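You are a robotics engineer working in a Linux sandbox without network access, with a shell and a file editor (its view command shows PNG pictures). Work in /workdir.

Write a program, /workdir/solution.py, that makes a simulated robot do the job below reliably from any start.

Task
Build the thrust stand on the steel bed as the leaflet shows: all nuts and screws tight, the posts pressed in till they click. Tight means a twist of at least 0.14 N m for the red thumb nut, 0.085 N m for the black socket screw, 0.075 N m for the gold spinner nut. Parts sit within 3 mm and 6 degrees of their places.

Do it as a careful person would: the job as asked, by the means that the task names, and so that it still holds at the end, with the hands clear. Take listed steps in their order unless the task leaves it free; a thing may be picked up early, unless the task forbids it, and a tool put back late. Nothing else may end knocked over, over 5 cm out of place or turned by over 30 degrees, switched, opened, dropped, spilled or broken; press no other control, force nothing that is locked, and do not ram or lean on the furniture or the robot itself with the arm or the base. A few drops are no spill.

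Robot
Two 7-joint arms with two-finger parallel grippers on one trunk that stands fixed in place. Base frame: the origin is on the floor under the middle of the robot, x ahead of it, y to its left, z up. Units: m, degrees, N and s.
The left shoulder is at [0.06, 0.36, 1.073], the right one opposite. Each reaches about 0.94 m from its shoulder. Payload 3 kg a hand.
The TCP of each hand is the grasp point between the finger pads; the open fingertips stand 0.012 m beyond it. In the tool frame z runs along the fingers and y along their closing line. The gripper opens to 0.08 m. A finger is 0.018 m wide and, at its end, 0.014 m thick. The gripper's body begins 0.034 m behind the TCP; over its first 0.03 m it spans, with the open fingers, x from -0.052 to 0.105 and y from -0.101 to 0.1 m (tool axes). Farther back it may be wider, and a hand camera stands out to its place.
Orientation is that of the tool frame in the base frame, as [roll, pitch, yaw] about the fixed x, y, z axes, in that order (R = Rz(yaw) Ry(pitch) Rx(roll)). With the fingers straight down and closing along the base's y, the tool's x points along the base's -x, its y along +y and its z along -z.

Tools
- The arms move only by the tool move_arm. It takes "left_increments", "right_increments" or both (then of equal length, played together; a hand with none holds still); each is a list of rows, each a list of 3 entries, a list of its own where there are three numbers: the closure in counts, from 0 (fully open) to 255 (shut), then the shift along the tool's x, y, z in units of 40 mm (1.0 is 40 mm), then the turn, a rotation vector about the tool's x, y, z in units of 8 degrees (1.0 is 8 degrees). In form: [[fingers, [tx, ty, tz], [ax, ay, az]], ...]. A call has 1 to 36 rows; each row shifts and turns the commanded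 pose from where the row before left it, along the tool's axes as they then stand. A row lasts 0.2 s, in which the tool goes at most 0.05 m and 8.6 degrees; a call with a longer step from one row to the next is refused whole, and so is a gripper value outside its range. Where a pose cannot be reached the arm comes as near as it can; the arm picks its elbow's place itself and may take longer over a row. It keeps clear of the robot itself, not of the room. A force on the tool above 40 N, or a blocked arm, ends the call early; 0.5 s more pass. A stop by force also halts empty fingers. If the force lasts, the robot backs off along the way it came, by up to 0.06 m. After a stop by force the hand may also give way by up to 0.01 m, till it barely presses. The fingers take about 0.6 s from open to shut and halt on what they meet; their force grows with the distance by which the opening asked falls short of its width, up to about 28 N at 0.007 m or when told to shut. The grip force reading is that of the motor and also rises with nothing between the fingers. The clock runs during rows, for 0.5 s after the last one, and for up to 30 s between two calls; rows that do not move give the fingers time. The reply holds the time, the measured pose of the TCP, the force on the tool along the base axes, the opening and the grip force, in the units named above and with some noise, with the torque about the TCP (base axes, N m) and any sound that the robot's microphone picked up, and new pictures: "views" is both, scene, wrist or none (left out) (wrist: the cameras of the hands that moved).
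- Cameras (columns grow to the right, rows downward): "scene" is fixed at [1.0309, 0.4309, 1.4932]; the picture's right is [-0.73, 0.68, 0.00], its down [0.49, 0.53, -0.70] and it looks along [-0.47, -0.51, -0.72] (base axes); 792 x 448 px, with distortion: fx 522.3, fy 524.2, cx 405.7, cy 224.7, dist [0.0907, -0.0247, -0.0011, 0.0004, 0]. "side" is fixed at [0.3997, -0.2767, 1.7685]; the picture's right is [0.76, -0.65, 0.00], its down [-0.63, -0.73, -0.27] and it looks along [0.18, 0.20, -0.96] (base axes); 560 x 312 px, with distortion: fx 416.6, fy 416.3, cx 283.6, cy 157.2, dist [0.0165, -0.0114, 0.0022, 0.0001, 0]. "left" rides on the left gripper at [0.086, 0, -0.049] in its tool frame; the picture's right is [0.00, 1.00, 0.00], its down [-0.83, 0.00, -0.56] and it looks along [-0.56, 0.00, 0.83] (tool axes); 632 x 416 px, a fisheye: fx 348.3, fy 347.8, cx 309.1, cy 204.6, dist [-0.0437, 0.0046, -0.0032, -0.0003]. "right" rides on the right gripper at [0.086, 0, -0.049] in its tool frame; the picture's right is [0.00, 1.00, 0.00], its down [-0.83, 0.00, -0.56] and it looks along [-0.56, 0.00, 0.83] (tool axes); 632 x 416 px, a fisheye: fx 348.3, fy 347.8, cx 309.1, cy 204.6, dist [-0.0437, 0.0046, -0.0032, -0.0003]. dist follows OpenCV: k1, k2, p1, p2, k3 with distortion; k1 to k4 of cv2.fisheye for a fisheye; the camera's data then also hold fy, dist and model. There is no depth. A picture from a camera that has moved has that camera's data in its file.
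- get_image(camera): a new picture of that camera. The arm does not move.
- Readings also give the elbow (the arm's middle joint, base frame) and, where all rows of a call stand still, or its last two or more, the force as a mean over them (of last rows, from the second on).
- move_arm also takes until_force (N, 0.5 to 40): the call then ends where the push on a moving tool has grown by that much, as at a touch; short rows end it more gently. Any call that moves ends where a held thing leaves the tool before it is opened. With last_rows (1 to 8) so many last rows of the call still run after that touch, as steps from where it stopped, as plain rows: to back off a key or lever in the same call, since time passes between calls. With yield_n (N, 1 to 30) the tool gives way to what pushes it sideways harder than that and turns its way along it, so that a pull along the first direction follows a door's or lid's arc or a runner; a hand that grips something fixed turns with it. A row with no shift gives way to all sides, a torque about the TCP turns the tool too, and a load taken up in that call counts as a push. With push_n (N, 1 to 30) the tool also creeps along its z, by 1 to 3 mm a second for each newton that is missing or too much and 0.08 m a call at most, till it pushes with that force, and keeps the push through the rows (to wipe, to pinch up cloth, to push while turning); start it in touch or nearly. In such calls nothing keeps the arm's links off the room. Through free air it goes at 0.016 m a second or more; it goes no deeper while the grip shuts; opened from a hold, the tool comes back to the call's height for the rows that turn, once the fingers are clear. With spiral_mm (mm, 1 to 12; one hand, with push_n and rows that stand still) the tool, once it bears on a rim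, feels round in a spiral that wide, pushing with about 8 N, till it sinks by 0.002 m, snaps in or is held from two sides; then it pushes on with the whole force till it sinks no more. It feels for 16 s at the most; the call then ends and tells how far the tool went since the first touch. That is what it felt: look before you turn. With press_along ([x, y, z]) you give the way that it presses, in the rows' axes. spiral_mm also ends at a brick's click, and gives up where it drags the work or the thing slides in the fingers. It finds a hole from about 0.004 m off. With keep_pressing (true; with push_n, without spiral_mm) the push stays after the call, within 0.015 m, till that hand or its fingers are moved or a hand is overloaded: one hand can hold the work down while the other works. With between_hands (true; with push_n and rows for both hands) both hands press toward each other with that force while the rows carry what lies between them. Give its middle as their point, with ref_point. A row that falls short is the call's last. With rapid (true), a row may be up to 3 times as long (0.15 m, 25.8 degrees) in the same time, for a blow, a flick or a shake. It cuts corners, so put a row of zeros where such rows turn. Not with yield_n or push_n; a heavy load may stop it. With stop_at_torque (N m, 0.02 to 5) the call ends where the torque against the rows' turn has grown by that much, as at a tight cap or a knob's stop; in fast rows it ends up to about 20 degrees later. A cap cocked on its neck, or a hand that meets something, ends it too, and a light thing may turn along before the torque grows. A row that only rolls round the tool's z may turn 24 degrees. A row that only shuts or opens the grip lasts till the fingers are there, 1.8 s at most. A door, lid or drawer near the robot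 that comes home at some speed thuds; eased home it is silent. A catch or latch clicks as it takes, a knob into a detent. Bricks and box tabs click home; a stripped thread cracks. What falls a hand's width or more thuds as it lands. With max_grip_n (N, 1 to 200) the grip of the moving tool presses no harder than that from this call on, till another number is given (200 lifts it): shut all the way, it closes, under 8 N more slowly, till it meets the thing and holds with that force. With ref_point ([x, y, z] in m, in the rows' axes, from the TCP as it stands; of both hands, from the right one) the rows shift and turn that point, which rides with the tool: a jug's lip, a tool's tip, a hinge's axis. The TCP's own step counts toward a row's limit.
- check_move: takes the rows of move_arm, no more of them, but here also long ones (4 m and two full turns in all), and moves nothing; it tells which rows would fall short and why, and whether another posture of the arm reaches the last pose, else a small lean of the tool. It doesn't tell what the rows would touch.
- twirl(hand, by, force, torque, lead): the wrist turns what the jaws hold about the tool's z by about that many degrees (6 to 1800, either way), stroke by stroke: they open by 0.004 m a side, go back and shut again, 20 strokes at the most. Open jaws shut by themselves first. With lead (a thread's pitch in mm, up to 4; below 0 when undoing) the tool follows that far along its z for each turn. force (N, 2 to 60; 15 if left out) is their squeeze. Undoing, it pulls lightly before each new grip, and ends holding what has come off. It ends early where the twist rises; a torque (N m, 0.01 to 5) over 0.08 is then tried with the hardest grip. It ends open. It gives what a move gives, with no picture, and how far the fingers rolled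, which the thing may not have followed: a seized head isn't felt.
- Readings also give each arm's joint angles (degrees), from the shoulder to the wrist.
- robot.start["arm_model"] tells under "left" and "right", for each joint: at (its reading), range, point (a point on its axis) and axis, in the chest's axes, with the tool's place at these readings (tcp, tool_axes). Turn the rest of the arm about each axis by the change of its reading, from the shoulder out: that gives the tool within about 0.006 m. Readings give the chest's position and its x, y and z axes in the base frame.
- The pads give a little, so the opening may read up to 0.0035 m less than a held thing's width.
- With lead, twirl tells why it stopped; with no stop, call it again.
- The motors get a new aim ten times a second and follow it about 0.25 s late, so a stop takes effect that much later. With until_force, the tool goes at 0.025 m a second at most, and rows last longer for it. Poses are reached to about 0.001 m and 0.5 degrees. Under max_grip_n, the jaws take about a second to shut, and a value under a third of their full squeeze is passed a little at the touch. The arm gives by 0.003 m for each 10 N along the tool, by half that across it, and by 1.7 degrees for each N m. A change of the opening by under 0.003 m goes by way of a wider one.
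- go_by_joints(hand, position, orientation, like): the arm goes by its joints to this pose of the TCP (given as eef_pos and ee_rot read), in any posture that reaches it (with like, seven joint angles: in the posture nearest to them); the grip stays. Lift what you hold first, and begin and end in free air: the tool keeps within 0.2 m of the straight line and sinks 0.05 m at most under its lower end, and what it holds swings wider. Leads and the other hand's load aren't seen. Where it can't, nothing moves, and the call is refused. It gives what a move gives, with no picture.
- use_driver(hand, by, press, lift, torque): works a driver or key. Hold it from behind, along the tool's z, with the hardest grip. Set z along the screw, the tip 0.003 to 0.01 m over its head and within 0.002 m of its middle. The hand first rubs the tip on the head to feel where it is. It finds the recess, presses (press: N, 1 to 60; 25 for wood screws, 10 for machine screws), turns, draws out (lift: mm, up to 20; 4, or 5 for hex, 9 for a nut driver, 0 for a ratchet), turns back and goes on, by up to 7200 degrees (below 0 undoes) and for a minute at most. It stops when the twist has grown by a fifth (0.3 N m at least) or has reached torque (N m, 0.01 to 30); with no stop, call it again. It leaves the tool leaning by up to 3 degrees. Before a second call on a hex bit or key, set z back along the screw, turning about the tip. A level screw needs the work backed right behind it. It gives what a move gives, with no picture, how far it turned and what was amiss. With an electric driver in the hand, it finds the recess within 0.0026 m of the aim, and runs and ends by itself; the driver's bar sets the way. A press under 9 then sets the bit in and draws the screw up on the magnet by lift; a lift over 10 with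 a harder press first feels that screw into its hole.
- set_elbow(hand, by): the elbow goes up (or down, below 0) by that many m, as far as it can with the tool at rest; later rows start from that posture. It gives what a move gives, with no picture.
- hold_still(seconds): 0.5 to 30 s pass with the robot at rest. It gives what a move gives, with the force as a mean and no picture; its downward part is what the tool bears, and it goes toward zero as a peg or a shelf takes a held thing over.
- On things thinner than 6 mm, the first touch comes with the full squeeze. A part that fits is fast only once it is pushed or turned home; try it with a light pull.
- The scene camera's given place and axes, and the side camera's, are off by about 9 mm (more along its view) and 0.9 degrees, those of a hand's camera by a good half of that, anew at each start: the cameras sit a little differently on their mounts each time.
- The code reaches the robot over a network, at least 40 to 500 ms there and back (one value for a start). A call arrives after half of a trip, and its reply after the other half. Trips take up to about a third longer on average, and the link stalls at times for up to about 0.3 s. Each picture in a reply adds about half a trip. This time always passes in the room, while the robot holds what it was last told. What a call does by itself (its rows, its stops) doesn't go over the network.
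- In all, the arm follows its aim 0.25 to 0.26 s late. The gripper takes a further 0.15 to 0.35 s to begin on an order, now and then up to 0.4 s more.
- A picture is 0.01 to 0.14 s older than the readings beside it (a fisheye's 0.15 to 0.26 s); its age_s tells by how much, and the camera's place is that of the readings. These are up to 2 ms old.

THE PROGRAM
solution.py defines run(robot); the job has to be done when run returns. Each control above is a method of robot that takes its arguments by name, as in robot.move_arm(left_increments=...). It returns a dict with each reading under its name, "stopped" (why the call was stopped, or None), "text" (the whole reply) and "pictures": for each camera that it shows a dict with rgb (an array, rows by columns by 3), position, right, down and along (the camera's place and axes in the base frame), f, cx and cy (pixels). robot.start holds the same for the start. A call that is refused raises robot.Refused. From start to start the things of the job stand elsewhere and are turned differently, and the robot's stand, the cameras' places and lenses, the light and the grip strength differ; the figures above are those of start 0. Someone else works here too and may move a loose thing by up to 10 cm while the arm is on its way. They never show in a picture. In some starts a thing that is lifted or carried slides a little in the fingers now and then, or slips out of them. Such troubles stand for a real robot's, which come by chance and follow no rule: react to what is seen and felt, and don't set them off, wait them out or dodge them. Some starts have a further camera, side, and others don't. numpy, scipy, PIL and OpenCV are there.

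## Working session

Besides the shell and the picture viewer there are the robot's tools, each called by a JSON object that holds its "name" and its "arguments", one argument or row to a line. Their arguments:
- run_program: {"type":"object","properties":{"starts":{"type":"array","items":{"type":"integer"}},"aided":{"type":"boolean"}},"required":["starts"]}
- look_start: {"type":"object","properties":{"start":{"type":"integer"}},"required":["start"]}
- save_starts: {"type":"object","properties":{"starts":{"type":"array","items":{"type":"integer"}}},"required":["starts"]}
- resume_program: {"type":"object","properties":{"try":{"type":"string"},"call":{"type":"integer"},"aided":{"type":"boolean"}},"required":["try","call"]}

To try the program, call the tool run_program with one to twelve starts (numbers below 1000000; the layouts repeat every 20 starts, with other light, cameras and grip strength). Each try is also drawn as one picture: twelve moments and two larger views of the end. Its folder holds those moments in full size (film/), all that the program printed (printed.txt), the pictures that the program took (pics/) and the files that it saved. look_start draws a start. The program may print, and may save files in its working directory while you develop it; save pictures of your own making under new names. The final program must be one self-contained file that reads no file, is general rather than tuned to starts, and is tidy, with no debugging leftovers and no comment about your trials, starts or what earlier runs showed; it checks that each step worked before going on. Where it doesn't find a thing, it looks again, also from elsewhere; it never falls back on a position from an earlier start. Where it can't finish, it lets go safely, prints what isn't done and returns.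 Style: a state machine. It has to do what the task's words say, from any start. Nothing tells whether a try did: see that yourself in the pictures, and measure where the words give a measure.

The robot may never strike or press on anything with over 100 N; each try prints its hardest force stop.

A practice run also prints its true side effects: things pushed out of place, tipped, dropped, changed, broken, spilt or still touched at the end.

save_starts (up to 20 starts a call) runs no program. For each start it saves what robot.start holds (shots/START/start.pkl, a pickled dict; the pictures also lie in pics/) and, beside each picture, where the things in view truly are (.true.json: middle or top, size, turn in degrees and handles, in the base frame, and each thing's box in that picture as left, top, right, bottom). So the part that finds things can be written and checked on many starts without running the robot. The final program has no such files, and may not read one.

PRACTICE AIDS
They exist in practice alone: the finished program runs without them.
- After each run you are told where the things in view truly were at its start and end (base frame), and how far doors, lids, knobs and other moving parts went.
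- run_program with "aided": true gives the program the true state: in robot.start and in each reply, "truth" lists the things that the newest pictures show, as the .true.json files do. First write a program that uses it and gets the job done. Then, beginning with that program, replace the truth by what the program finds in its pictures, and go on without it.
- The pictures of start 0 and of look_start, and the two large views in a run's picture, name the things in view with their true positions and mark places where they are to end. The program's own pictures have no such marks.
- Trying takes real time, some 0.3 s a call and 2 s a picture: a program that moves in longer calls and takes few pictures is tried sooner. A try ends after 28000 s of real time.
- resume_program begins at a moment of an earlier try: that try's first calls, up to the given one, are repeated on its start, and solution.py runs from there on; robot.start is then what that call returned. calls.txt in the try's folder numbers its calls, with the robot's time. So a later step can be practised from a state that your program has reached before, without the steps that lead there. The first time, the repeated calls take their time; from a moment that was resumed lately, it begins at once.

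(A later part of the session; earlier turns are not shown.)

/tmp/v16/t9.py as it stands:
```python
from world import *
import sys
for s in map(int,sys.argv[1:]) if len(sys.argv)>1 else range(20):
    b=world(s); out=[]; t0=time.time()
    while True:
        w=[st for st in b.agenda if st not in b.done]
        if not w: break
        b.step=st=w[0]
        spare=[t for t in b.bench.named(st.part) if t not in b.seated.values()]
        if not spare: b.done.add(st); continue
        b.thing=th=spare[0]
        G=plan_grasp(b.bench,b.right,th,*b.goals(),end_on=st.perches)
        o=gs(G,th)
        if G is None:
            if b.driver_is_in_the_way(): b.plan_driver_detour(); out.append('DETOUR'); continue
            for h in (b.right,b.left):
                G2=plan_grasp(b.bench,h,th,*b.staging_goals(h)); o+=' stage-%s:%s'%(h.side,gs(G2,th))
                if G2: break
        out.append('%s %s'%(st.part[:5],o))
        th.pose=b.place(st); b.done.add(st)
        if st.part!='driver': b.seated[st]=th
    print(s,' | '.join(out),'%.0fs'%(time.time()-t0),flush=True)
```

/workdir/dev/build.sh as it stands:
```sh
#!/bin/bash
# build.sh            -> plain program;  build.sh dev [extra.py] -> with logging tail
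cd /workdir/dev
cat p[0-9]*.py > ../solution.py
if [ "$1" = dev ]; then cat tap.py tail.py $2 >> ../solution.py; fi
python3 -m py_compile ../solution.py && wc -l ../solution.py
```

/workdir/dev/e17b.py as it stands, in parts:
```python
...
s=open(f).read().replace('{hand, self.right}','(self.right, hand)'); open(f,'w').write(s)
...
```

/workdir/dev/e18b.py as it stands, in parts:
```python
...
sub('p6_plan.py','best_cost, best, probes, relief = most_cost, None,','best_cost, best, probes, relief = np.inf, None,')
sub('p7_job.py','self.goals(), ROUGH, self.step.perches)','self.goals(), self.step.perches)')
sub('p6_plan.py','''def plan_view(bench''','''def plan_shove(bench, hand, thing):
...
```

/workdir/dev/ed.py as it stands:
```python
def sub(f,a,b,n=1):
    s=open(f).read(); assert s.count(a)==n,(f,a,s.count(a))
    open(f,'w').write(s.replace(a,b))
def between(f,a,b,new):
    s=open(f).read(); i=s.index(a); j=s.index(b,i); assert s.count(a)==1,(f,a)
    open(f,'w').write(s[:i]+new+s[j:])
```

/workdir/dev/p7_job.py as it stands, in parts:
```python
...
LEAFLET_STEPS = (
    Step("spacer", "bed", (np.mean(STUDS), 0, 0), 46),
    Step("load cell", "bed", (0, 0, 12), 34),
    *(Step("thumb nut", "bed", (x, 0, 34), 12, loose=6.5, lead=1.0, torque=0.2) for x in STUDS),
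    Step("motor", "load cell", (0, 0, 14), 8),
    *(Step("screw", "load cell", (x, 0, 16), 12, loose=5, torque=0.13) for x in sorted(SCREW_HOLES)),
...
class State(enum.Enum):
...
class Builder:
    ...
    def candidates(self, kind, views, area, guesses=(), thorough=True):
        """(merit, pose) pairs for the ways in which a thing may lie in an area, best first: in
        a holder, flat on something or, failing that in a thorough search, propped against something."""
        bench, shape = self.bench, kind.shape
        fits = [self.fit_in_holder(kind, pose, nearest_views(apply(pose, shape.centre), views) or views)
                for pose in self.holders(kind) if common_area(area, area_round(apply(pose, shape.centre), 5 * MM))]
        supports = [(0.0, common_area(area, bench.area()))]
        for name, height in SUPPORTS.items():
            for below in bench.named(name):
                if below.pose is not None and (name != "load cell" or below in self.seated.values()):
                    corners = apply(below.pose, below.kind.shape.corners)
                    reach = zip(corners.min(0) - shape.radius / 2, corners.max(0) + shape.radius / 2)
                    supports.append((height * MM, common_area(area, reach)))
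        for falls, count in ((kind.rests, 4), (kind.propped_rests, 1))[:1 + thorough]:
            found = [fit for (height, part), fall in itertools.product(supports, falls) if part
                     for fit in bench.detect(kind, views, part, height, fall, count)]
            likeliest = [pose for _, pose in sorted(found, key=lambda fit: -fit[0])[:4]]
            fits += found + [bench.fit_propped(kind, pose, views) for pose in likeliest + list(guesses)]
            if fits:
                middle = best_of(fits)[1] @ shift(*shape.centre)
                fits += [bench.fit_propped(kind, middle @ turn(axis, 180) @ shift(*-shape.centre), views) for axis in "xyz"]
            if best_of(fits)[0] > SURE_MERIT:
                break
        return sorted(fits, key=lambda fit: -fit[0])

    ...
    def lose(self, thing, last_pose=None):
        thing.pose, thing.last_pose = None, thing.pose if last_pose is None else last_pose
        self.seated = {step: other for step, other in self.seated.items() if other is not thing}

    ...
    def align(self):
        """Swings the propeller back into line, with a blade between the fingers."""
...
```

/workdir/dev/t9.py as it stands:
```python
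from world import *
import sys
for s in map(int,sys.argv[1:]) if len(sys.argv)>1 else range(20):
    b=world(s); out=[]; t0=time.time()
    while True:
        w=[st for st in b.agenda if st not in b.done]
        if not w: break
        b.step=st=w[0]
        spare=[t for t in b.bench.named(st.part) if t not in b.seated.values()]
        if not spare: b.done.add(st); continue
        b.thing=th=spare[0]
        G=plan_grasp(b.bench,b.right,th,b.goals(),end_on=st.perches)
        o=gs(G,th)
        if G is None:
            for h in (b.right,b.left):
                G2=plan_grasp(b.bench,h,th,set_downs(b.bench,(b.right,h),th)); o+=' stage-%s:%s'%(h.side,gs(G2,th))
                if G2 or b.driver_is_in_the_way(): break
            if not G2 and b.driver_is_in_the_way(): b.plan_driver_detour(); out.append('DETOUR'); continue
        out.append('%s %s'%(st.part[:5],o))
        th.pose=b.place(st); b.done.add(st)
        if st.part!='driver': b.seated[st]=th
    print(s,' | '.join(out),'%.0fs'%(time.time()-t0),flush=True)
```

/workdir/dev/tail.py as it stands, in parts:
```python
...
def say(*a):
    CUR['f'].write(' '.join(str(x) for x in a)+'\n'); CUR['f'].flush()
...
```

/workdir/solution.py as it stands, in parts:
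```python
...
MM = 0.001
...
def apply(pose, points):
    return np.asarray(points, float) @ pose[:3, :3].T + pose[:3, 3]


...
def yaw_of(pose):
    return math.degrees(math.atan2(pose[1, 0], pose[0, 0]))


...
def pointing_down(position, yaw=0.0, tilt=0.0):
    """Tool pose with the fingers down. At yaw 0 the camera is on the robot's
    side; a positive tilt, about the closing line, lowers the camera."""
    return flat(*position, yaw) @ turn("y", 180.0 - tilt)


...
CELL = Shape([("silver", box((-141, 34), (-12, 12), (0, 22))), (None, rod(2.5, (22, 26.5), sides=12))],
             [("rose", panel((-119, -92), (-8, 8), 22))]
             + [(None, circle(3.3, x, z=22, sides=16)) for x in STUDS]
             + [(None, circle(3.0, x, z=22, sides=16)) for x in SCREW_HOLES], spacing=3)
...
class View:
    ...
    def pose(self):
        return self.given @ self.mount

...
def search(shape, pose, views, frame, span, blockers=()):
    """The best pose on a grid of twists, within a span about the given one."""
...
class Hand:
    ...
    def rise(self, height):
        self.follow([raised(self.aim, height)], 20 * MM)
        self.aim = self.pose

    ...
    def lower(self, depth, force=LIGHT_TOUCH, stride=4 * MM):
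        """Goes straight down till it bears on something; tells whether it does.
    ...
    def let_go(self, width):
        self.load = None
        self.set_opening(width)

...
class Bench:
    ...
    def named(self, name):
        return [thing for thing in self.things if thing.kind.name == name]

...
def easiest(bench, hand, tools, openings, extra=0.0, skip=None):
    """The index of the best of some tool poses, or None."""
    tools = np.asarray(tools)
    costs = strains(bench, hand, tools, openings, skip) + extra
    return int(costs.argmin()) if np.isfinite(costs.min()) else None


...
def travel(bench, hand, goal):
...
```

```bash
cd /workdir/dev; python3 - <<'E'
from ed import *
sub('p7_job.py','((kind.rests, 4), (kind.propped_rests, 1))','((kind.rests, 6), (kind.propped_rests, 1))')
E
cat > hook_c.py <<'E'
# dev only: practice scenarios by start number (58 63 66: parts fall on their way; 81-83: parts left beside the cell)
import os as _os,re as _re
_m=_re.search(r'start(\d+)',_os.getcwd()); _S=int(_m.group(1)) if _m else 0
_R=np.random.default_rng(_S)
_LEFT={'load cell':2,'thumb nut':1,'spacer':1} if _S in(58,63,66) else {}
_BESIDE={81:['propeller','post'],82:['screw','spinner nut'],83:['thumb nut','propeller']}.get(_S,[])
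_ST={'fake':_S in(81,82,83)}
def _hook(b,name,out):
    if _t.process_time()-CUR['t0']>1000 or CUR['r'].last['clock']>3300: say('CUT'); return State.DONE
    if name=='survey':
        if _S in(58,63,66): b.agenda=b.agenda[:3]
        if _S in(81,82,83):
            keep=['spacer','load cell','motor','propeller','spinner nut','post','guard ring']
            b.agenda=[s for s in b.agenda if s.part in keep or (s.part in _BESIDE and s is next(x for x in LEAFLET_STEPS if x.part==s.part))]
    if out is State.INSPECT and _S in(58,63,66): return State.DONE
    if out is State.INSPECT and _ST['fake']:
        _ST['fake']=False; a={81:-35,82:12,83:70}[_S]; b.propeller_swing=lambda v:a
        try: b.align()
        except Trouble as e: say('fake align',e)
        del b.propeller_swing; b.setbacks=0
    if out is State.CARRY and name=='grip' and b.step.part in _BESIDE:
        _BESIDE.remove(b.step.part); h=b.hand; sh=b.thing.kind.shape; cell=b.bench.named('load cell')[0].pose
        flat_=b.step.part=='propeller'; side=1 if _S!=82 else -1
        spot=apply(cell,(-0.05 if not flat_ else -0.075,side*(0.026 if flat_ else 0.025),0.095))
        T=[pointing_down(spot,yaw_of(cell)+y+(0 if flat_ else 90),0 if flat_ else t) for y in(0,180) for t in(12,-12)]
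        i=easiest(b.bench,h,T,h.opening); travel(b.bench,h,T[i or 0]); h.lower(0.075 if b.step.part!='post' else 0.04); h.rise(3*MM)
        b.lose(h.load,h.pose@h.hold); h.let_go(h.opening+0.006); h.rise(0.08); say('  LEFT BESIDE THE CELL',b.step.part)
        return State.RECOVER
CUR['hook']=_hook
E
sed -n '/^_of=Hand.follow/,/^Hand.follow=_follow/p' hook_b.py >> hook_c.py; ./build.sh dev hook_c.py; mkdir -p old/v18; cp p*.py tail.py hook_c.py old/v18; python3 -m pyflakes ../solution.py 2>/dev/null | head; timeout 200 python3 t9.py 1 13 | cut -c1-420
```

```text
2581 ../solution.py
1 space t0 w71+9 c(0,7) | load  t-5 w24+16 c(0,4) | thumb t0 w20+16 c(0,4) | thumb t0 w20+16 c(0,4) | motor t-5 w32+16 c(0,4) | screw t10 w10+16 c(-6.5,9.5) | screw t0 w10+16 c(-2.5,4) | drive t0 w23+16 c(0,4) | prope t0 w13+16 c(0,7) | spinn NONE stage-right:t-10 w16+16 c(0,7) | post t0 w13+16 c(0,4) | post t0 w13+16 c(0,4) | post t0 w13+16 c(0,4) | guard t0 w4+16 c(0,4) 12s
13 space t0 w71+9 c(0,9.5) | load  t-5 w24+16 c(0,4) | thumb t0 w20+16 c(0,4) | thumb t0 w20+16 c(0,4) | motor t-5 w32+16 c(0,4) | screw t-5 w10+16 c(5.5,5) | DETOUR | drive t0 w23+16 c(0,4) | screw r5 t10 w10+8 c(-6.5,9.5) | drive t0 w23+16 c(0,4) | prope t0 w13+16 c(0,7) | spinn t0 w16+16 c(0,4) | post t0 w13+16 c(0,4) | post t0 w13+16 c(0,4) | post t0 w13+16 c(0,4) | guard t0 w4+16 c(0,4) 63s
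```

```bash
cd /workdir/dev; python3 - <<'E'
from ed import *
sub('hook_c.py',"keep=['spacer','load cell','motor'","keep=['spacer','load cell','thumb nut','motor'")
E
./build.sh dev hook_c.py
```

```text
2581 ../solution.py
```

{"name": "run_program", "arguments": {
  "starts": [58,63,66,81,82,83,78,77,75,70,72,79],
  "aided": true
}}

```text
start 58: the program ran to its end; ended at 968 s after 324 calls; force stops 0; side effects: none; picture: runs/020_start58/film.png
truly, at the start (base frame, m): brass spacer block middle [0.396, -0.021, 0.746], turned -94.0 degrees; load cell middle [0.399, -0.414, 0.753], turned -114.0 degrees; mounted motor middle [0.377, -0.598, 0.764], turned -88.0 degrees; pink propeller middle [0.578, -0.577, 0.757], turned -78.0 degrees; guard ring middle [0.637, 0.009, 0.748], turned -14.0 degrees; red thumb nut middle [0.544, -0.167, 0.747], turned -82.0 degrees; red thumb nut middle [0.392, -0.225, 0.747], turned 113.0 degrees; black socket screw middle [0.386, -0.307, 0.749], turned 22.0 degrees; black socket screw middle [0.632, -0.544, 0.749], turned -172.0 degrees; guard post middle [0.44, -0.065, 0.784], turned -90.0 degrees; guard post middle [0.44, -0.11, 0.784], turned -90.0 degrees; guard post middle [0.44, -0.155, 0.784], turned -90.0 degrees; gold spinner nut middle [0.367, -0.705, 0.751], turned -78.0 degrees; blue hex driver middle [0.458, -0.627, 0.815], turned -90.0 degrees; boxed receiver middle [0.463, 0.12, 0.748], turned -170.0 degrees; steel bed middle [0.538, -0.345, 0.768], turned -90.0 degrees
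truly, at the end (base frame, m): brass spacer block middle [0.537, -0.269, 0.756], turned -90.0 degrees; load cell middle [0.538, -0.321, 0.775], turned -90.0 degrees; mounted motor middle [0.377, -0.598, 0.764], turned -88.0 degrees; pink propeller middle [0.578, -0.577, 0.757], turned -78.0 degrees; guard ring middle [0.637, 0.009, 0.748], turned -14.0 degrees; red thumb nut middle [0.544, -0.167, 0.747], turned -82.0 degrees; red thumb nut middle [0.537, -0.293, 0.791], turned 169.0 degrees; black socket screw middle [0.386, -0.307, 0.749], turned 22.0 degrees; black socket screw middle [0.632, -0.544, 0.749], turned -172.0 degrees; guard post middle [0.44, -0.065, 0.784], turned -90.0 degrees; guard post middle [0.44, -0.11, 0.784], turned -90.0 degrees; guard post middle [0.44, -0.155, 0.784], turned -90.0 degrees; gold spinner nut middle [0.367, -0.705, 0.751], turned -78.0 degrees; steel bed middle [0.537, -0.344, 0.768], turned -90.0 degrees; leaflet middle [0.811, -0.402, 0.873], turned -86.0 degrees; blue hex driver middle [0.458, -0.627, 0.815], turned -90.0 degrees
truly, parts that move: teal mailer left inner wall turns from 90 (shut) to 0 (open) degrees: -0 at the start, -0 to -0 on the way, -0 at the end; teal mailer right inner wall turns from 90 (shut) to 0 (open) degrees: -0 at the start, -0 to -0 on the way, -0 at the end; teal mailer right wall top turns from 90 (shut) to 0 (open) degrees: -0 at the start, -0 to -0 on the way, -0 at the end
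Setback: injected drop of the spacer.
Setback: injected drop of the load cell.
Setback: injected drop of the load cell.
Setback: injected drop of the thumb nut.

start 63: the program ran to its end; ended at 642 s after 207 calls; force stops 0; side effects: none; picture: runs/020_start63/film.png
truly, at the start (base frame, m): brass spacer block middle [0.497, -0.118, 0.746], turned -100.0 degrees; load cell middle [0.533, -0.266, 0.753], turned -89.0 degrees; mounted motor middle [0.503, -0.46, 0.764], turned 95.0 degrees; pink propeller middle [0.728, -0.427, 0.757], turned -78.0 degrees; guard ring middle [0.739, 0.103, 0.748], turned -21.0 degrees; red thumb nut middle [0.525, 0.035, 0.747], turned -83.0 degrees; red thumb nut middle [0.601, 0.166, 0.747], turned -74.0 degrees; black socket screw middle [0.527, -0.05, 0.749], turned 43.0 degrees; black socket screw middle [0.458, -0.364, 0.749], turned -142.0 degrees; guard post middle [0.59, 0.085, 0.784], turned -90.0 degrees; guard post middle [0.59, 0.04, 0.784], turned -90.0 degrees; guard post middle [0.59, -0.005, 0.784], turned -90.0 degrees; gold spinner nut middle [0.466, -0.232, 0.751], turned 28.0 degrees; blue hex driver middle [0.608, -0.477, 0.815], turned -90.0 degrees; boxed receiver middle [0.613, 0.27, 0.748], turned -170.0 degrees; steel bed middle [0.688, -0.194, 0.768], turned -90.0 degrees
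truly, at the end (base frame, m): brass spacer block middle [0.688, -0.119, 0.756], turned -90.0 degrees; load cell middle [0.687, -0.172, 0.775], turned -91.0 degrees; mounted motor middle [0.503, -0.46, 0.764], turned 95.0 degrees; pink propeller middle [0.728, -0.427, 0.757], turned -78.0 degrees; guard ring middle [0.739, 0.103, 0.748], turned -21.0 degrees; red thumb nut middle [0.688, -0.143, 0.791], turned -79.0 degrees; red thumb nut middle [0.601, 0.166, 0.747], turned -74.0 degrees; black socket screw middle [0.527, -0.05, 0.749], turned 43.0 degrees; black socket screw middle [0.458, -0.364, 0.749], turned -142.0 degrees; guard post middle [0.59, 0.085, 0.784], turned -90.0 degrees; guard post middle [0.59, 0.04, 0.784], turned -90.0 degrees; guard post middle [0.59, -0.005, 0.784], turned -90.0 degrees; gold spinner nut middle [0.466, -0.232, 0.751], turned 28.0 degrees; steel bed middle [0.688, -0.194, 0.768], turned -90.0 degrees; leaflet middle [0.954, -0.278, 0.873], turned -96.0 degrees; blue hex driver middle [0.608, -0.477, 0.815], turned -90.0 degrees
truly, parts that move: teal mailer right inner wall turns from 90 (shut) to 0 (open) degrees: -0 at the start, -0 to -0 on the way, -0 at the end
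Setback: injected drop of the spacer.
Setback: injected drop of the load cell.
Setback: injected drop of the load cell.
Setback: injected drop of the thumb nut.

start 66: the program ran to its end; ended at 621 s after 197 calls; force stops 0; side effects: none; picture: runs/020_start66/film.png
truly, at the start (base frame, m): brass spacer block middle [0.45, 0.116, 0.746], turned 141.0 degrees; load cell middle [0.423, -0.16, 0.753], turned -91.0 degrees; mounted motor middle [0.481, -0.285, 0.764], turned -179.0 degrees; pink propeller middle [0.678, -0.377, 0.757], turned -78.0 degrees; guard ring middle [0.658, 0.192, 0.748], turned -168.0 degrees; red thumb nut middle [0.496, -0.099, 0.747], turned -82.0 degrees; red thumb nut middle [0.411, 0.221, 0.747], turned 39.0 degrees; black socket screw middle [0.426, -0.344, 0.749], turned 62.0 degrees; black socket screw middle [0.792, -0.28, 0.749], turned -40.0 degrees; guard post middle [0.54, 0.135, 0.784], turned -90.0 degrees; guard post middle [0.54, 0.09, 0.784], turned -90.0 degrees; guard post middle [0.54, 0.045, 0.784], turned -90.0 degrees; gold spinner nut middle [0.831, -0.382, 0.751], turned 167.0 degrees; blue hex driver middle [0.558, -0.427, 0.815], turned -90.0 degrees; boxed receiver middle [0.563, 0.32, 0.748], turned -170.0 degrees; leaflet middle [0.899, -0.02, 0.873], turned -100.0 degrees
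truly, at the end (base frame, m): brass spacer block middle [0.637, -0.07, 0.756], turned -90.0 degrees; load cell middle [0.637, -0.122, 0.775], turned -90.0 degrees; mounted motor middle [0.481, -0.285, 0.764], turned -179.0 degrees; pink propeller middle [0.678, -0.377, 0.757], turned -78.0 degrees; guard ring middle [0.658, 0.192, 0.748], turned -168.0 degrees; red thumb nut middle [0.637, -0.093, 0.791], turned -107.0 degrees; red thumb nut middle [0.411, 0.221, 0.747], turned 39.0 degrees; black socket screw middle [0.792, -0.28, 0.749], turned -40.0 degrees; guard post middle [0.54, 0.135, 0.784], turned -90.0 degrees; guard post middle [0.54, 0.09, 0.784], turned -90.0 degrees; guard post middle [0.54, 0.045, 0.784], turned -90.0 degrees; gold spinner nut middle [0.831, -0.382, 0.751], turned 167.0 degrees; steel bed middle [0.637, -0.144, 0.768], turned -90.0 degrees; leaflet middle [0.899, -0.02, 0.873], turned -100.0 degrees; blue hex driver middle [0.558, -0.427, 0.815], turned -90.0 degrees; boxed receiver middle [0.563, 0.32, 0.748], turned -170.0 degrees
truly, parts that move: teal mailer front wall turns from 90 (shut) to 0 (open) degrees: 0 at the start, 0 to 0 on the way, 0 at the end; teal mailer right inner wall turns from 90 (shut) to 0 (open) degrees: -0 at the start, -0 to -0 on the way, -0 at the end; teal mailer right wall top turns from 90 (shut) to 0 (open) degrees: -0 at the start, -0 to -0 on the way, -0 at the end
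Setback: injected drop of the spacer.
Setback: injected drop of the load cell.
Setback: injected drop of the thumb nut.

start 81: the program ran to its end; ended at 1825 s after 504 calls; force stops 0; side effects: none; picture: runs/020_start81/film.png
truly, at the start (base frame, m): brass spacer block middle [0.457, 0.052, 0.746], turned 97.0 degrees; load cell middle [0.47, -0.129, 0.753], turned 95.0 degrees; mounted motor middle [0.471, -0.32, 0.764], turned 42.0 degrees; pink propeller middle [0.678, -0.377, 0.757], turned -78.0 degrees; guard ring middle [0.664, 0.164, 0.748], turned 5.0 degrees; red thumb nut middle [0.754, 0.008, 0.747], turned 48.0 degrees; red thumb nut middle [0.632, 0.041, 0.747], turned 24.0 degrees; black socket screw middle [0.517, -0.505, 0.749], turned 45.0 degrees; black socket screw middle [0.771, -0.265, 0.749], turned 125.0 degrees; guard post middle [0.54, 0.135, 0.784], turned -90.0 degrees; guard post middle [0.54, 0.09, 0.784], turned -90.0 degrees; guard post middle [0.54, 0.045, 0.784], turned -90.0 degrees; gold spinner nut middle [0.41, -0.25, 0.751], turned -141.0 degrees; blue hex driver middle [0.558, -0.427, 0.815], turned -90.0 degrees; steel bed middle [0.638, -0.145, 0.768], turned -90.0 degrees; boxed receiver middle [0.563, 0.32, 0.748], turned -170.0 degrees
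truly, at the end (base frame, m): brass spacer block middle [0.637, -0.069, 0.756], turned 91.0 degrees; load cell middle [0.637, -0.121, 0.775], turned -90.0 degrees; mounted motor middle [0.636, -0.174, 0.8], turned 90.0 degrees; pink propeller middle [0.647, -0.217, 0.754], turned 176.0 degrees; guard ring middle [0.664, 0.164, 0.748], turned 5.0 degrees; red thumb nut middle [0.637, -0.093, 0.791], turned 33.0 degrees; red thumb nut middle [0.636, -0.046, 0.791], turned -11.0 degrees; black socket screw middle [0.517, -0.505, 0.749], turned 45.0 degrees; black socket screw middle [0.771, -0.265, 0.749], turned 125.0 degrees; guard post middle [0.54, 0.135, 0.784], turned -90.0 degrees; guard post middle [0.54, 0.09, 0.784], turned -90.0 degrees; guard post middle [0.54, 0.045, 0.784], turned -90.0 degrees; gold spinner nut middle [0.41, -0.25, 0.751], turned -141.0 degrees; blue hex driver middle [0.558, -0.427, 0.815], turned -90.0 degrees; teal mailer front wall middle [0.458, 0.59, 0.741], turned to 0.0 degrees (shut 90.0, open 0.0); teal mailer left front ear middle [0.46, 0.689, 0.741], turned to -0.0 degrees (shut 90.0, open 0.0)
truly, parts that move: teal mailer right inner wall turns from 90 (shut) to 0 (open) degrees: -0 at the start, -0 to -0 on the way, -0 at the end; teal mailer front wall turns from 90 (shut) to 0 (open) degrees: 0 at the start, 0 to 0 on the way, 0 at the end; teal mailer left front ear turns from 90 (shut) to 0 (open) degrees: -0 at the start, -0 to -0 on the way, -0 at the end
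Not done: screw, screw, driver, propeller, spinner nut, post, post, post, guard ring.

start 82: the program ran to its end; ended at 1134 s after 349 calls; force stops 0; side effects: none; picture: runs/020_start82/film.png
truly, at the start (base frame, m): brass spacer block middle [0.502, -0.104, 0.746], turned -23.0 degrees; load cell middle [0.44, -0.326, 0.753], turned -78.0 degrees; mounted motor middle [0.612, -0.427, 0.764], turned 99.0 degrees; pink propeller middle [0.678, -0.477, 0.757], turned -78.0 degrees; guard ring middle [0.679, 0.019, 0.748], turned 145.0 degrees; red thumb nut middle [0.435, 0.085, 0.747], turned -79.0 degrees; red thumb nut middle [0.454, 0.022, 0.747], turned 8.0 degrees; black socket screw middle [0.756, -0.514, 0.749], turned -147.0 degrees; black socket screw middle [0.747, -0.129, 0.749], turned -96.0 degrees; guard post middle [0.54, 0.035, 0.784], turned -90.0 degrees; guard post middle [0.54, -0.01, 0.784], turned -90.0 degrees; guard post middle [0.54, -0.055, 0.784], turned -90.0 degrees; gold spinner nut middle [0.526, -0.366, 0.751], turned 128.0 degrees; blue hex driver middle [0.558, -0.527, 0.815], turned -90.0 degrees; boxed receiver middle [0.563, 0.22, 0.748], turned -170.0 degrees; steel bed middle [0.638, -0.244, 0.768], turned -90.0 degrees
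truly, at the end (base frame, m): brass spacer block middle [0.636, -0.17, 0.756], turned -89.0 degrees; load cell middle [0.637, -0.221, 0.775], turned -89.0 degrees; mounted motor middle [0.638, -0.275, 0.8], turned 91.0 degrees; pink propeller middle [0.678, -0.477, 0.757], turned -78.0 degrees; guard ring middle [0.679, 0.019, 0.748], turned 145.0 degrees; red thumb nut middle [0.636, -0.193, 0.791], turned -173.0 degrees; red thumb nut middle [0.635, -0.146, 0.791], turned -32.0 degrees; black socket screw middle [0.756, -0.514, 0.749], turned -147.0 degrees; black socket screw middle [0.616, -0.227, 0.754], turned -106.0 degrees; guard post middle [0.54, 0.035, 0.784], turned -90.0 degrees; guard post middle [0.54, -0.01, 0.784], turned -90.0 degrees; guard post middle [0.54, -0.055, 0.784], turned -90.0 degrees; gold spinner nut middle [0.526, -0.366, 0.751], turned 128.0 degrees; blue hex driver middle [0.558, -0.527, 0.815], turned -90.0 degrees; steel bed middle [0.636, -0.244, 0.768], turned -89.0 degrees
truly, parts that move: teal mailer right inner wall turns from 90 (shut) to 0 (open) degrees: -0 at the start, -0 to -0 on the way, -0 at the end; teal mailer right wall top turns from 90 (shut) to 0 (open) degrees: -0 at the start, -0 to -0 on the way, -0 at the end
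Setback: no hand can get at the screw.
Setback: no hand can get at the screw.
Setback: no hand can get at the screw.
Setback: no hand can get at the screw.
Setback: no hand can get at the screw.
Not done: screw, screw, driver, propeller, spinner nut, post, post, post, guard ring.

start 83: the program ran to its end; ended at 1889 s after 505 calls; force stops 0; side effects: none; picture: runs/020_start83/film.png
truly, at the start (base frame, m): brass spacer block middle [0.497, -0.118, 0.746], turned -100.0 degrees; load cell middle [0.533, -0.266, 0.753], turned -89.0 degrees; mounted motor middle [0.503, -0.46, 0.764], turned 95.0 degrees; pink propeller middle [0.728, -0.427, 0.757], turned -78.0 degrees; guard ring middle [0.739, 0.103, 0.748], turned -21.0 degrees; red thumb nut middle [0.525, 0.035, 0.747], turned -84.0 degrees; red thumb nut middle [0.601, 0.166, 0.747], turned -74.0 degrees; black socket screw middle [0.527, -0.05, 0.749], turned 43.0 degrees; black socket screw middle [0.458, -0.364, 0.749], turned -142.0 degrees; guard post middle [0.59, 0.085, 0.784], turned -90.0 degrees; guard post middle [0.59, 0.04, 0.784], turned -90.0 degrees; guard post middle [0.59, -0.005, 0.784], turned -90.0 degrees; gold spinner nut middle [0.466, -0.233, 0.751], turned 28.0 degrees; blue hex driver middle [0.608, -0.477, 0.815], turned -90.0 degrees; boxed receiver middle [0.613, 0.27, 0.748], turned -170.0 degrees; steel bed middle [0.688, -0.195, 0.768], turned -90.0 degrees
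truly, at the end (base frame, m): brass spacer block middle [0.686, -0.119, 0.756], turned -90.0 degrees; load cell middle [0.687, -0.171, 0.775], turned -89.0 degrees; mounted motor middle [0.688, -0.225, 0.8], turned 91.0 degrees; pink propeller middle [0.706, -0.119, 0.754], turned -88.0 degrees; guard ring middle [0.739, 0.103, 0.748], turned -21.0 degrees; red thumb nut middle [0.686, -0.143, 0.791], turned -89.0 degrees; red thumb nut middle [0.686, -0.096, 0.791], turned -158.0 degrees; black socket screw middle [0.527, -0.05, 0.749], turned 43.0 degrees; black socket screw middle [0.458, -0.364, 0.749], turned -142.0 degrees; guard post middle [0.59, 0.085, 0.784], turned -90.0 degrees; guard post middle [0.59, 0.04, 0.784], turned -90.0 degrees; guard post middle [0.59, -0.005, 0.784], turned -90.0 degrees; gold spinner nut middle [0.466, -0.233, 0.751], turned 28.0 degrees; blue hex driver middle [0.608, -0.477, 0.815], turned -90.0 degrees
truly, parts that move: teal mailer right inner wall turns from 90 (shut) to 0 (open) degrees: -0 at the start, -0 to -0 on the way, -0 at the end; teal mailer right wall top turns from 90 (shut) to 0 (open) degrees: -0 at the start, -0 to -0 on the way, -0 at the end
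Not done: screw, screw, driver, propeller, spinner nut, post, post, post, guard ring.

start 78: the program ran to its end; ended at 2115 s after 704 calls; force stops 0; side effects: none; picture: runs/020_start78/film.png
truly, at the start (base frame, m): brass spacer block middle [0.396, -0.021, 0.746], turned -94.0 degrees; load cell middle [0.399, -0.414, 0.753], turned -114.0 degrees; mounted motor middle [0.377, -0.598, 0.764], turned -88.0 degrees; pink propeller middle [0.578, -0.577, 0.757], turned -78.0 degrees; guard ring middle [0.637, 0.009, 0.748], turned -14.0 degrees; red thumb nut middle [0.544, -0.167, 0.747], turned -82.0 degrees; red thumb nut middle [0.392, -0.225, 0.747], turned 113.0 degrees; black socket screw middle [0.386, -0.307, 0.749], turned 22.0 degrees; black socket screw middle [0.632, -0.544, 0.749], turned -172.0 degrees; guard post middle [0.44, -0.065, 0.784], turned -90.0 degrees; guard post middle [0.44, -0.11, 0.784], turned -90.0 degrees; guard post middle [0.44, -0.155, 0.784], turned -90.0 degrees; gold spinner nut middle [0.367, -0.705, 0.751], turned -78.0 degrees; blue hex driver middle [0.458, -0.627, 0.815], turned -90.0 degrees; boxed receiver middle [0.463, 0.12, 0.748], turned -170.0 degrees; steel bed middle [0.538, -0.345, 0.768], turned -90.0 degrees
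truly, at the end (base frame, m): brass spacer block middle [0.536, -0.269, 0.756], turned -90.0 degrees; load cell middle [0.537, -0.322, 0.775], turned -88.0 degrees; mounted motor middle [0.539, -0.375, 0.8], turned -88.0 degrees; pink propeller middle [0.539, -0.375, 0.814], turned 92.0 degrees; guard ring middle [0.537, -0.381, 0.814], turned -90.0 degrees; red thumb nut middle [0.536, -0.246, 0.791], turned -93.0 degrees; red thumb nut middle [0.536, -0.293, 0.791], turned 75.0 degrees; black socket screw middle [0.538, -0.351, 0.787], turned -92.0 degrees; black socket screw middle [0.54, -0.399, 0.787], turned 33.0 degrees; guard post middle [0.468, -0.336, 0.78], turned -113.0 degrees; guard post middle [0.605, -0.335, 0.78], turned -134.0 degrees; guard post middle [0.537, -0.454, 0.78], turned 17.0 degrees; gold spinner nut middle [0.539, -0.375, 0.83], turned 97.0 degrees; steel bed middle [0.536, -0.344, 0.768], turned -90.0 degrees; blue hex driver middle [0.459, -0.627, 0.816], turned -90.0 degrees; leaflet middle [0.811, -0.402, 0.873], turned -86.0 degrees
truly, parts that move: teal mailer left outer wall turns from 90 (shut) to 0 (open) degrees: -0 at the start, -0 to -0 on the way, -0 at the end; teal mailer left inner wall turns from 90 (shut) to 0 (open) degrees: -0 at the start, -0 to -0 on the way, -0 at the end; teal mailer right inner wall turns from 90 (shut) to 0 (open) degrees: -0 at the start, -0 to -0 on the way, -0 at the end; teal mailer right wall top turns from 90 (shut) to 0 (open) degrees: -0 at the start, -0 to -0 on the way, -0 at the end; teal mailer right lid wing turns from 90 (shut) to 0 (open) degrees: 0 at the start, 0 to 0 on the way, 0 at the end; teal mailer right back ear turns from 90 (shut) to 0 (open) degrees: 0 at the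 start, 0 to 0 on the way, 0 at the end
Setback: the spinner nut can't be found.
Setback: the spinner nut has to be gripped anew.
The thrust stand is built.

start 77: the program ran to its end; ended at 1995 s after 696 calls; force stops 0; side effects: none; picture: runs/020_start77/film.png
truly, at the start (base frame, m): brass spacer block middle [0.38, 0.015, 0.746], turned -110.0 degrees; load cell middle [0.428, -0.113, 0.753], turned -130.0 degrees; mounted motor middle [0.411, -0.363, 0.764], turned -156.0 degrees; pink propeller middle [0.628, -0.427, 0.757], turned -78.0 degrees; guard ring middle [0.641, 0.069, 0.748], turned 127.0 degrees; red thumb nut middle [0.459, 0.153, 0.747], turned 94.0 degrees; red thumb nut middle [0.449, -0.216, 0.747], turned 107.0 degrees; black socket screw middle [0.742, -0.262, 0.749], turned 5.0 degrees; black socket screw middle [0.566, -0.379, 0.749], turned -62.0 degrees; guard post middle [0.49, 0.085, 0.784], turned -90.0 degrees; guard post middle [0.49, 0.04, 0.784], turned -90.0 degrees; guard post middle [0.49, -0.005, 0.784], turned -90.0 degrees; gold spinner nut middle [0.5, -0.551, 0.751], turned 142.0 degrees; blue hex driver middle [0.508, -0.477, 0.815], turned -90.0 degrees; steel bed middle [0.588, -0.194, 0.768], turned -90.0 degrees; boxed receiver middle [0.513, 0.27, 0.748], turned -170.0 degrees
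truly, at the end (base frame, m): brass spacer block middle [0.585, -0.12, 0.756], turned -90.0 degrees; load cell middle [0.585, -0.172, 0.775], turned -90.0 degrees; mounted motor middle [0.585, -0.226, 0.8], turned -90.0 degrees; pink propeller middle [0.585, -0.226, 0.814], turned -91.0 degrees; guard ring middle [0.58, -0.222, 0.814], turned 150.0 degrees; red thumb nut middle [0.585, -0.143, 0.791], turned 43.0 degrees; red thumb nut middle [0.585, -0.096, 0.791], turned 94.0 degrees; black socket screw middle [0.585, -0.202, 0.787], turned -154.0 degrees; black socket screw middle [0.585, -0.25, 0.787], turned 106.0 degrees; guard post middle [0.517, -0.186, 0.78], turned -127.0 degrees; guard post middle [0.654, -0.186, 0.78], turned -75.0 degrees; guard post middle [0.585, -0.304, 0.78], turned -114.0 degrees; gold spinner nut middle [0.585, -0.226, 0.83], turned 38.0 degrees; blue hex driver middle [0.508, -0.477, 0.815], turned -90.0 degrees; steel bed middle [0.585, -0.195, 0.768], turned -90.0 degrees; teal mailer front wall middle [0.408, 0.54, 0.741], turned to 0.0 degrees (shut 90.0, open 0.0)
truly, parts that move: teal mailer front wall turns from 90 (shut) to 0 (open) degrees: 0 at the start, 0 to 0 on the way, 0 at the end; teal mailer right inner wall turns from 90 (shut) to 0 (open) degrees: -0 at the start, -0 to -0 on the way, -0 at the end; teal mailer right wall top turns from 90 (shut) to 0 (open) degrees: -0 at the start, -0 to -0 on the way, -0 at the end; teal mailer left front ear turns from 90 (shut) to 0 (open) degrees: -0 at the start, -0 to -0 on the way, -0 at the end
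Setback: the screw is not tight yet.
The thrust stand is built.

start 75: the program ran to its end; ended at 2133 s after 742 calls; force stops 0; side effects: none; picture: runs/020_start75/film.png
truly, at the start (base frame, m): brass spacer block middle [0.418, 0.064, 0.746], turned -117.0 degrees; load cell middle [0.498, -0.109, 0.753], turned -80.0 degrees; mounted motor middle [0.611, -0.468, 0.764], turned -64.0 degrees; pink propeller middle [0.678, -0.377, 0.757], turned -78.0 degrees; guard ring middle [0.691, 0.1, 0.748], turned -4.0 degrees; red thumb nut middle [0.441, 0.143, 0.747], turned 17.0 degrees; red thumb nut middle [0.454, 0.203, 0.747], turned 27.0 degrees; black socket screw middle [0.424, -0.419, 0.749], turned 38.0 degrees; black socket screw middle [0.495, -0.466, 0.749], turned 20.0 degrees; guard post middle [0.54, 0.135, 0.784], turned -90.0 degrees; guard post middle [0.54, 0.09, 0.784], turned -90.0 degrees; guard post middle [0.54, 0.045, 0.784], turned -90.0 degrees; gold spinner nut middle [0.407, -0.385, 0.751], turned -8.0 degrees; blue hex driver middle [0.558, -0.427, 0.815], turned -90.0 degrees; boxed receiver middle [0.563, 0.32, 0.748], turned -170.0 degrees; steel bed middle [0.638, -0.144, 0.768], turned -90.0 degrees
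truly, at the end (base frame, m): brass spacer block middle [0.637, -0.069, 0.756], turned -90.0 degrees; load cell middle [0.636, -0.122, 0.775], turned -90.0 degrees; mounted motor middle [0.637, -0.176, 0.8], turned 90.0 degrees; pink propeller middle [0.636, -0.176, 0.814], turned -90.0 degrees; guard ring middle [0.641, -0.172, 0.814], turned 30.0 degrees; red thumb nut middle [0.636, -0.093, 0.791], turned -44.0 degrees; red thumb nut middle [0.637, -0.046, 0.791], turned -29.0 degrees; guard post middle [0.568, -0.135, 0.78], turned -113.0 degrees; guard post middle [0.704, -0.136, 0.78], turned -82.0 degrees; guard post middle [0.635, -0.254, 0.78], turned -173.0 degrees; gold spinner nut middle [0.637, -0.176, 0.83], turned -161.0 degrees; blue hex driver middle [0.558, -0.427, 0.815], turned -90.0 degrees; teal mailer front wall middle [0.458, 0.59, 0.741], turned to 0.0 degrees (shut 90.0, open 0.0); steel bed middle [0.636, -0.145, 0.768], turned -90.0 degrees
truly, parts that move: teal mailer front wall turns from 90 (shut) to 0 (open) degrees: 0 at the start, 0 to 0 on the way, 0 at the end; teal mailer right inner wall turns from 90 (shut) to 0 (open) degrees: -0 at the start, -0 to -0 on the way, -0 at the end; teal mailer right wall top turns from 90 (shut) to 0 (open) degrees: -0 at the start, -0 to -0 on the way, -0 at the end; teal mailer left front ear turns from 90 (shut) to 0 (open) degrees: -0 at the start, -0 to -0 on the way, -0 at the end
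Setback: the screw is not tight yet.
Setback: the screw is not tight yet.
Setback: the screw is not tight yet.
Setback: the screw is not tight yet.
Setback: the screw is not tight yet.
Setback: the guard ring did not go in.
Setback: the guard ring did not go in.
Setback: the guard ring did not go in.
Setback: the guard ring did not go in.
The thrust stand is built.

start 70: the program ran to its end; ended at 1778 s after 579 calls; force stops 0; side effects: none; picture: runs/020_start70/film.png
truly, at the start (base frame, m): brass spacer block middle [0.555, 0.22, 0.746], turned -172.0 degrees; load cell middle [0.371, -0.211, 0.753], turned -118.0 degrees; mounted motor middle [0.521, -0.445, 0.764], turned -86.0 degrees; pink propeller middle [0.578, -0.377, 0.757], turned -78.0 degrees; guard ring middle [0.554, 0.105, 0.748], turned 2.0 degrees; red thumb nut middle [0.408, -0.048, 0.747], turned 53.0 degrees; red thumb nut middle [0.35, 0.079, 0.747], turned -57.0 degrees; black socket screw middle [0.351, -0.421, 0.749], turned -47.0 degrees; black socket screw middle [0.664, -0.301, 0.749], turned -173.0 degrees; guard post middle [0.44, 0.135, 0.784], turned -90.0 degrees; guard post middle [0.44, 0.09, 0.784], turned -90.0 degrees; guard post middle [0.44, 0.045, 0.784], turned -90.0 degrees; gold spinner nut middle [0.372, -0.364, 0.751], turned 144.0 degrees; blue hex driver middle [0.458, -0.427, 0.815], turned -90.0 degrees; leaflet middle [0.805, -0.174, 0.873], turned -85.0 degrees; steel bed middle [0.538, -0.144, 0.768], turned -90.0 degrees
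truly, at the end (base frame, m): brass spacer block middle [0.537, -0.07, 0.756], turned 90.0 degrees; load cell middle [0.538, -0.122, 0.775], turned -90.0 degrees; mounted motor middle [0.538, -0.175, 0.8], turned -90.0 degrees; pink propeller middle [0.538, -0.175, 0.814], turned 90.0 degrees; guard ring middle [0.543, -0.172, 0.814], turned 30.0 degrees; red thumb nut middle [0.537, -0.046, 0.791], turned 20.0 degrees; red thumb nut middle [0.537, -0.093, 0.791], turned -108.0 degrees; black socket screw middle [0.538, -0.151, 0.787], turned 85.0 degrees; guard post middle [0.468, -0.136, 0.78], turned -112.0 degrees; guard post middle [0.605, -0.136, 0.78], turned -82.0 degrees; guard post middle [0.537, -0.254, 0.78], turned -173.0 degrees; gold spinner nut middle [0.538, -0.175, 0.83], turned -107.0 degrees; blue hex driver middle [0.458, -0.427, 0.815], turned -90.0 degrees; teal mailer front wall middle [0.358, 0.59, 0.741], turned to 0.0 degrees (shut 90.0, open 0.0); teal mailer left front ear middle [0.36, 0.689, 0.741], turned to -0.0 degrees (shut 90.0, open 0.0); steel bed middle [0.537, -0.145, 0.768], turned -90.0 degrees
truly, parts that move: teal mailer front wall turns from 90 (shut) to 0 (open) degrees: 0 at the start, 0 to 0 on the way, 0 at the end; teal mailer right inner wall turns from 90 (shut) to 0 (open) degrees: -0 at the start, -0 to -0 on the way, -0 at the end; teal mailer right wall top turns from 90 (shut) to 0 (open) degrees: -0 at the start, -0 to -0 on the way, -0 at the end; teal mailer left front ear turns from 90 (shut) to 0 (open) degrees: -0 at the start, -0 to -0 on the way, -0 at the end; teal mailer right back ear turns from 90 (shut) to 0 (open) degrees: 0 at the start, 0 to 0 on the way, 0 at the end
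Setback: the spinner nut has to be gripped anew.
The thrust stand is built.

start 72: the program ran to its end; ended at 1730 s after 586 calls; force stops 0; side effects: none; picture: runs/020_start72/film.png
truly, at the start (base frame, m): brass spacer block middle [0.412, -0.015, 0.746], turned 137.0 degrees; load cell middle [0.45, -0.16, 0.753], turned -94.0 degrees; mounted motor middle [0.561, -0.42, 0.764], turned 70.0 degrees; pink propeller middle [0.628, -0.377, 0.757], turned -78.0 degrees; guard ring middle [0.63, 0.114, 0.748], turned -97.0 degrees; red thumb nut middle [0.422, 0.062, 0.747], turned 178.0 degrees; red thumb nut middle [0.386, -0.094, 0.747], turned -130.0 degrees; black socket screw middle [0.455, -0.306, 0.749], turned 84.0 degrees; black socket screw middle [0.718, -0.082, 0.749], turned -22.0 degrees; guard post middle [0.49, 0.135, 0.784], turned -90.0 degrees; guard post middle [0.49, 0.09, 0.784], turned -90.0 degrees; guard post middle [0.49, 0.045, 0.784], turned -90.0 degrees; gold spinner nut middle [0.7, -0.285, 0.751], turned 13.0 degrees; blue hex driver middle [0.508, -0.427, 0.815], turned -90.0 degrees; boxed receiver middle [0.513, 0.32, 0.748], turned -170.0 degrees; teal mailer right inner wall middle [0.481, 0.415, 0.741], turned to -0.0 degrees (shut 90.0, open 0.0)
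truly, at the end (base frame, m): brass spacer block middle [0.587, -0.07, 0.756], turned 90.0 degrees; load cell middle [0.588, -0.122, 0.775], turned -89.0 degrees; mounted motor middle [0.589, -0.176, 0.8], turned 91.0 degrees; pink propeller middle [0.588, -0.176, 0.814], turned -90.0 degrees; guard ring middle [0.587, -0.182, 0.814], turned -90.0 degrees; red thumb nut middle [0.587, -0.093, 0.791], turned 141.0 degrees; red thumb nut middle [0.587, -0.046, 0.791], turned -164.0 degrees; black socket screw middle [0.589, -0.2, 0.787], turned -59.0 degrees; black socket screw middle [0.588, -0.152, 0.787], turned -136.0 degrees; guard post middle [0.519, -0.136, 0.78], turned -113.0 degrees; guard post middle [0.655, -0.136, 0.78], turned -82.0 degrees; guard post middle [0.587, -0.254, 0.78], turned -119.0 degrees; gold spinner nut middle [0.589, -0.176, 0.83], turned -150.0 degrees; blue hex driver middle [0.508, -0.427, 0.816], turned -90.0 degrees; teal mailer front wall middle [0.408, 0.59, 0.741], turned to 0.0 degrees (shut 90.0, open 0.0); steel bed middle [0.587, -0.145, 0.768], turned -90.0 degrees
truly, parts that move: teal mailer right inner wall turns from 90 (shut) to 0 (open) degrees: -0 at the start, -0 to -0 on the way, -0 at the end; teal mailer front wall turns from 90 (shut) to 0 (open) degrees: 0 at the start, 0 to 0 on the way, 0 at the end; teal mailer left front ear turns from 90 (shut) to 0 (open) degrees: -0 at the start, -0 to -0 on the way, -0 at the end
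Setback: the screw is not tight yet.
The thrust stand is built.

start 79: the program ran to its end; ended at 1678 s after 572 calls; force stops 0; side effects: none; picture: runs/020_start79/film.png
truly, at the start (base frame, m): brass spacer block middle [0.443, 0.056, 0.746], turned 119.0 degrees; load cell middle [0.474, -0.168, 0.753], turned 84.0 degrees; mounted motor middle [0.474, -0.422, 0.764], turned 155.0 degrees; pink propeller middle [0.678, -0.377, 0.757], turned -78.0 degrees; guard ring middle [0.678, 0.129, 0.748], turned 113.0 degrees; red thumb nut middle [0.446, 0.211, 0.747], turned -23.0 degrees; red thumb nut middle [0.515, 0.219, 0.747], turned -52.0 degrees; black socket screw middle [0.631, -0.409, 0.749], turned -156.0 degrees; black socket screw middle [0.524, -0.151, 0.749], turned 23.0 degrees; guard post middle [0.54, 0.135, 0.784], turned -90.0 degrees; guard post middle [0.54, 0.09, 0.784], turned -90.0 degrees; guard post middle [0.54, 0.045, 0.784], turned -90.0 degrees; gold spinner nut middle [0.434, -0.32, 0.751], turned 28.0 degrees; blue hex driver middle [0.558, -0.427, 0.815], turned -90.0 degrees; boxed receiver middle [0.563, 0.32, 0.748], turned -170.0 degrees; steel bed middle [0.638, -0.144, 0.768], turned -90.0 degrees
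truly, at the end (base frame, m): brass spacer block middle [0.638, -0.069, 0.756], turned 90.0 degrees; load cell middle [0.638, -0.121, 0.775], turned -89.0 degrees; mounted motor middle [0.638, -0.174, 0.8], turned -89.0 degrees; pink propeller middle [0.638, -0.174, 0.814], turned -90.0 degrees; guard ring middle [0.642, -0.172, 0.814], turned 30.0 degrees; red thumb nut middle [0.637, -0.093, 0.791], turned -67.0 degrees; red thumb nut middle [0.637, -0.046, 0.791], turned -100.0 degrees; black socket screw middle [0.638, -0.199, 0.787], turned -78.0 degrees; black socket screw middle [0.638, -0.151, 0.787], turned 167.0 degrees; guard post middle [0.569, -0.136, 0.78], turned -113.0 degrees; guard post middle [0.706, -0.136, 0.78], turned -82.0 degrees; guard post middle [0.637, -0.254, 0.78], turned -172.0 degrees; gold spinner nut middle [0.638, -0.174, 0.83], turned -143.0 degrees; blue hex driver middle [0.558, -0.427, 0.815], turned -90.0 degrees; teal mailer front wall middle [0.458, 0.59, 0.741], turned to 0.0 degrees (shut 90.0, open 0.0); teal mailer left front ear middle [0.46, 0.689, 0.741], turned to -0.0 degrees (shut 90.0, open 0.0)
truly, parts that move: teal mailer front wall turns from 90 (shut) to 0 (open) degrees: 0 at the start, 0 to 0 on the way, 0 at the end; teal mailer right inner wall turns from 90 (shut) to 0 (open) degrees: -0 at the start, -0 to -0 on the way, -0 at the end; teal mailer right wall top turns from 90 (shut) to 0 (open) degrees: -0 at the start, -0 to -0 on the way, -0 at the end; teal mailer left front ear turns from 90 (shut) to 0 (open) degrees: -0 at the start, -0 to -0 on the way, -0 at the end
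The thrust stand is built.
```

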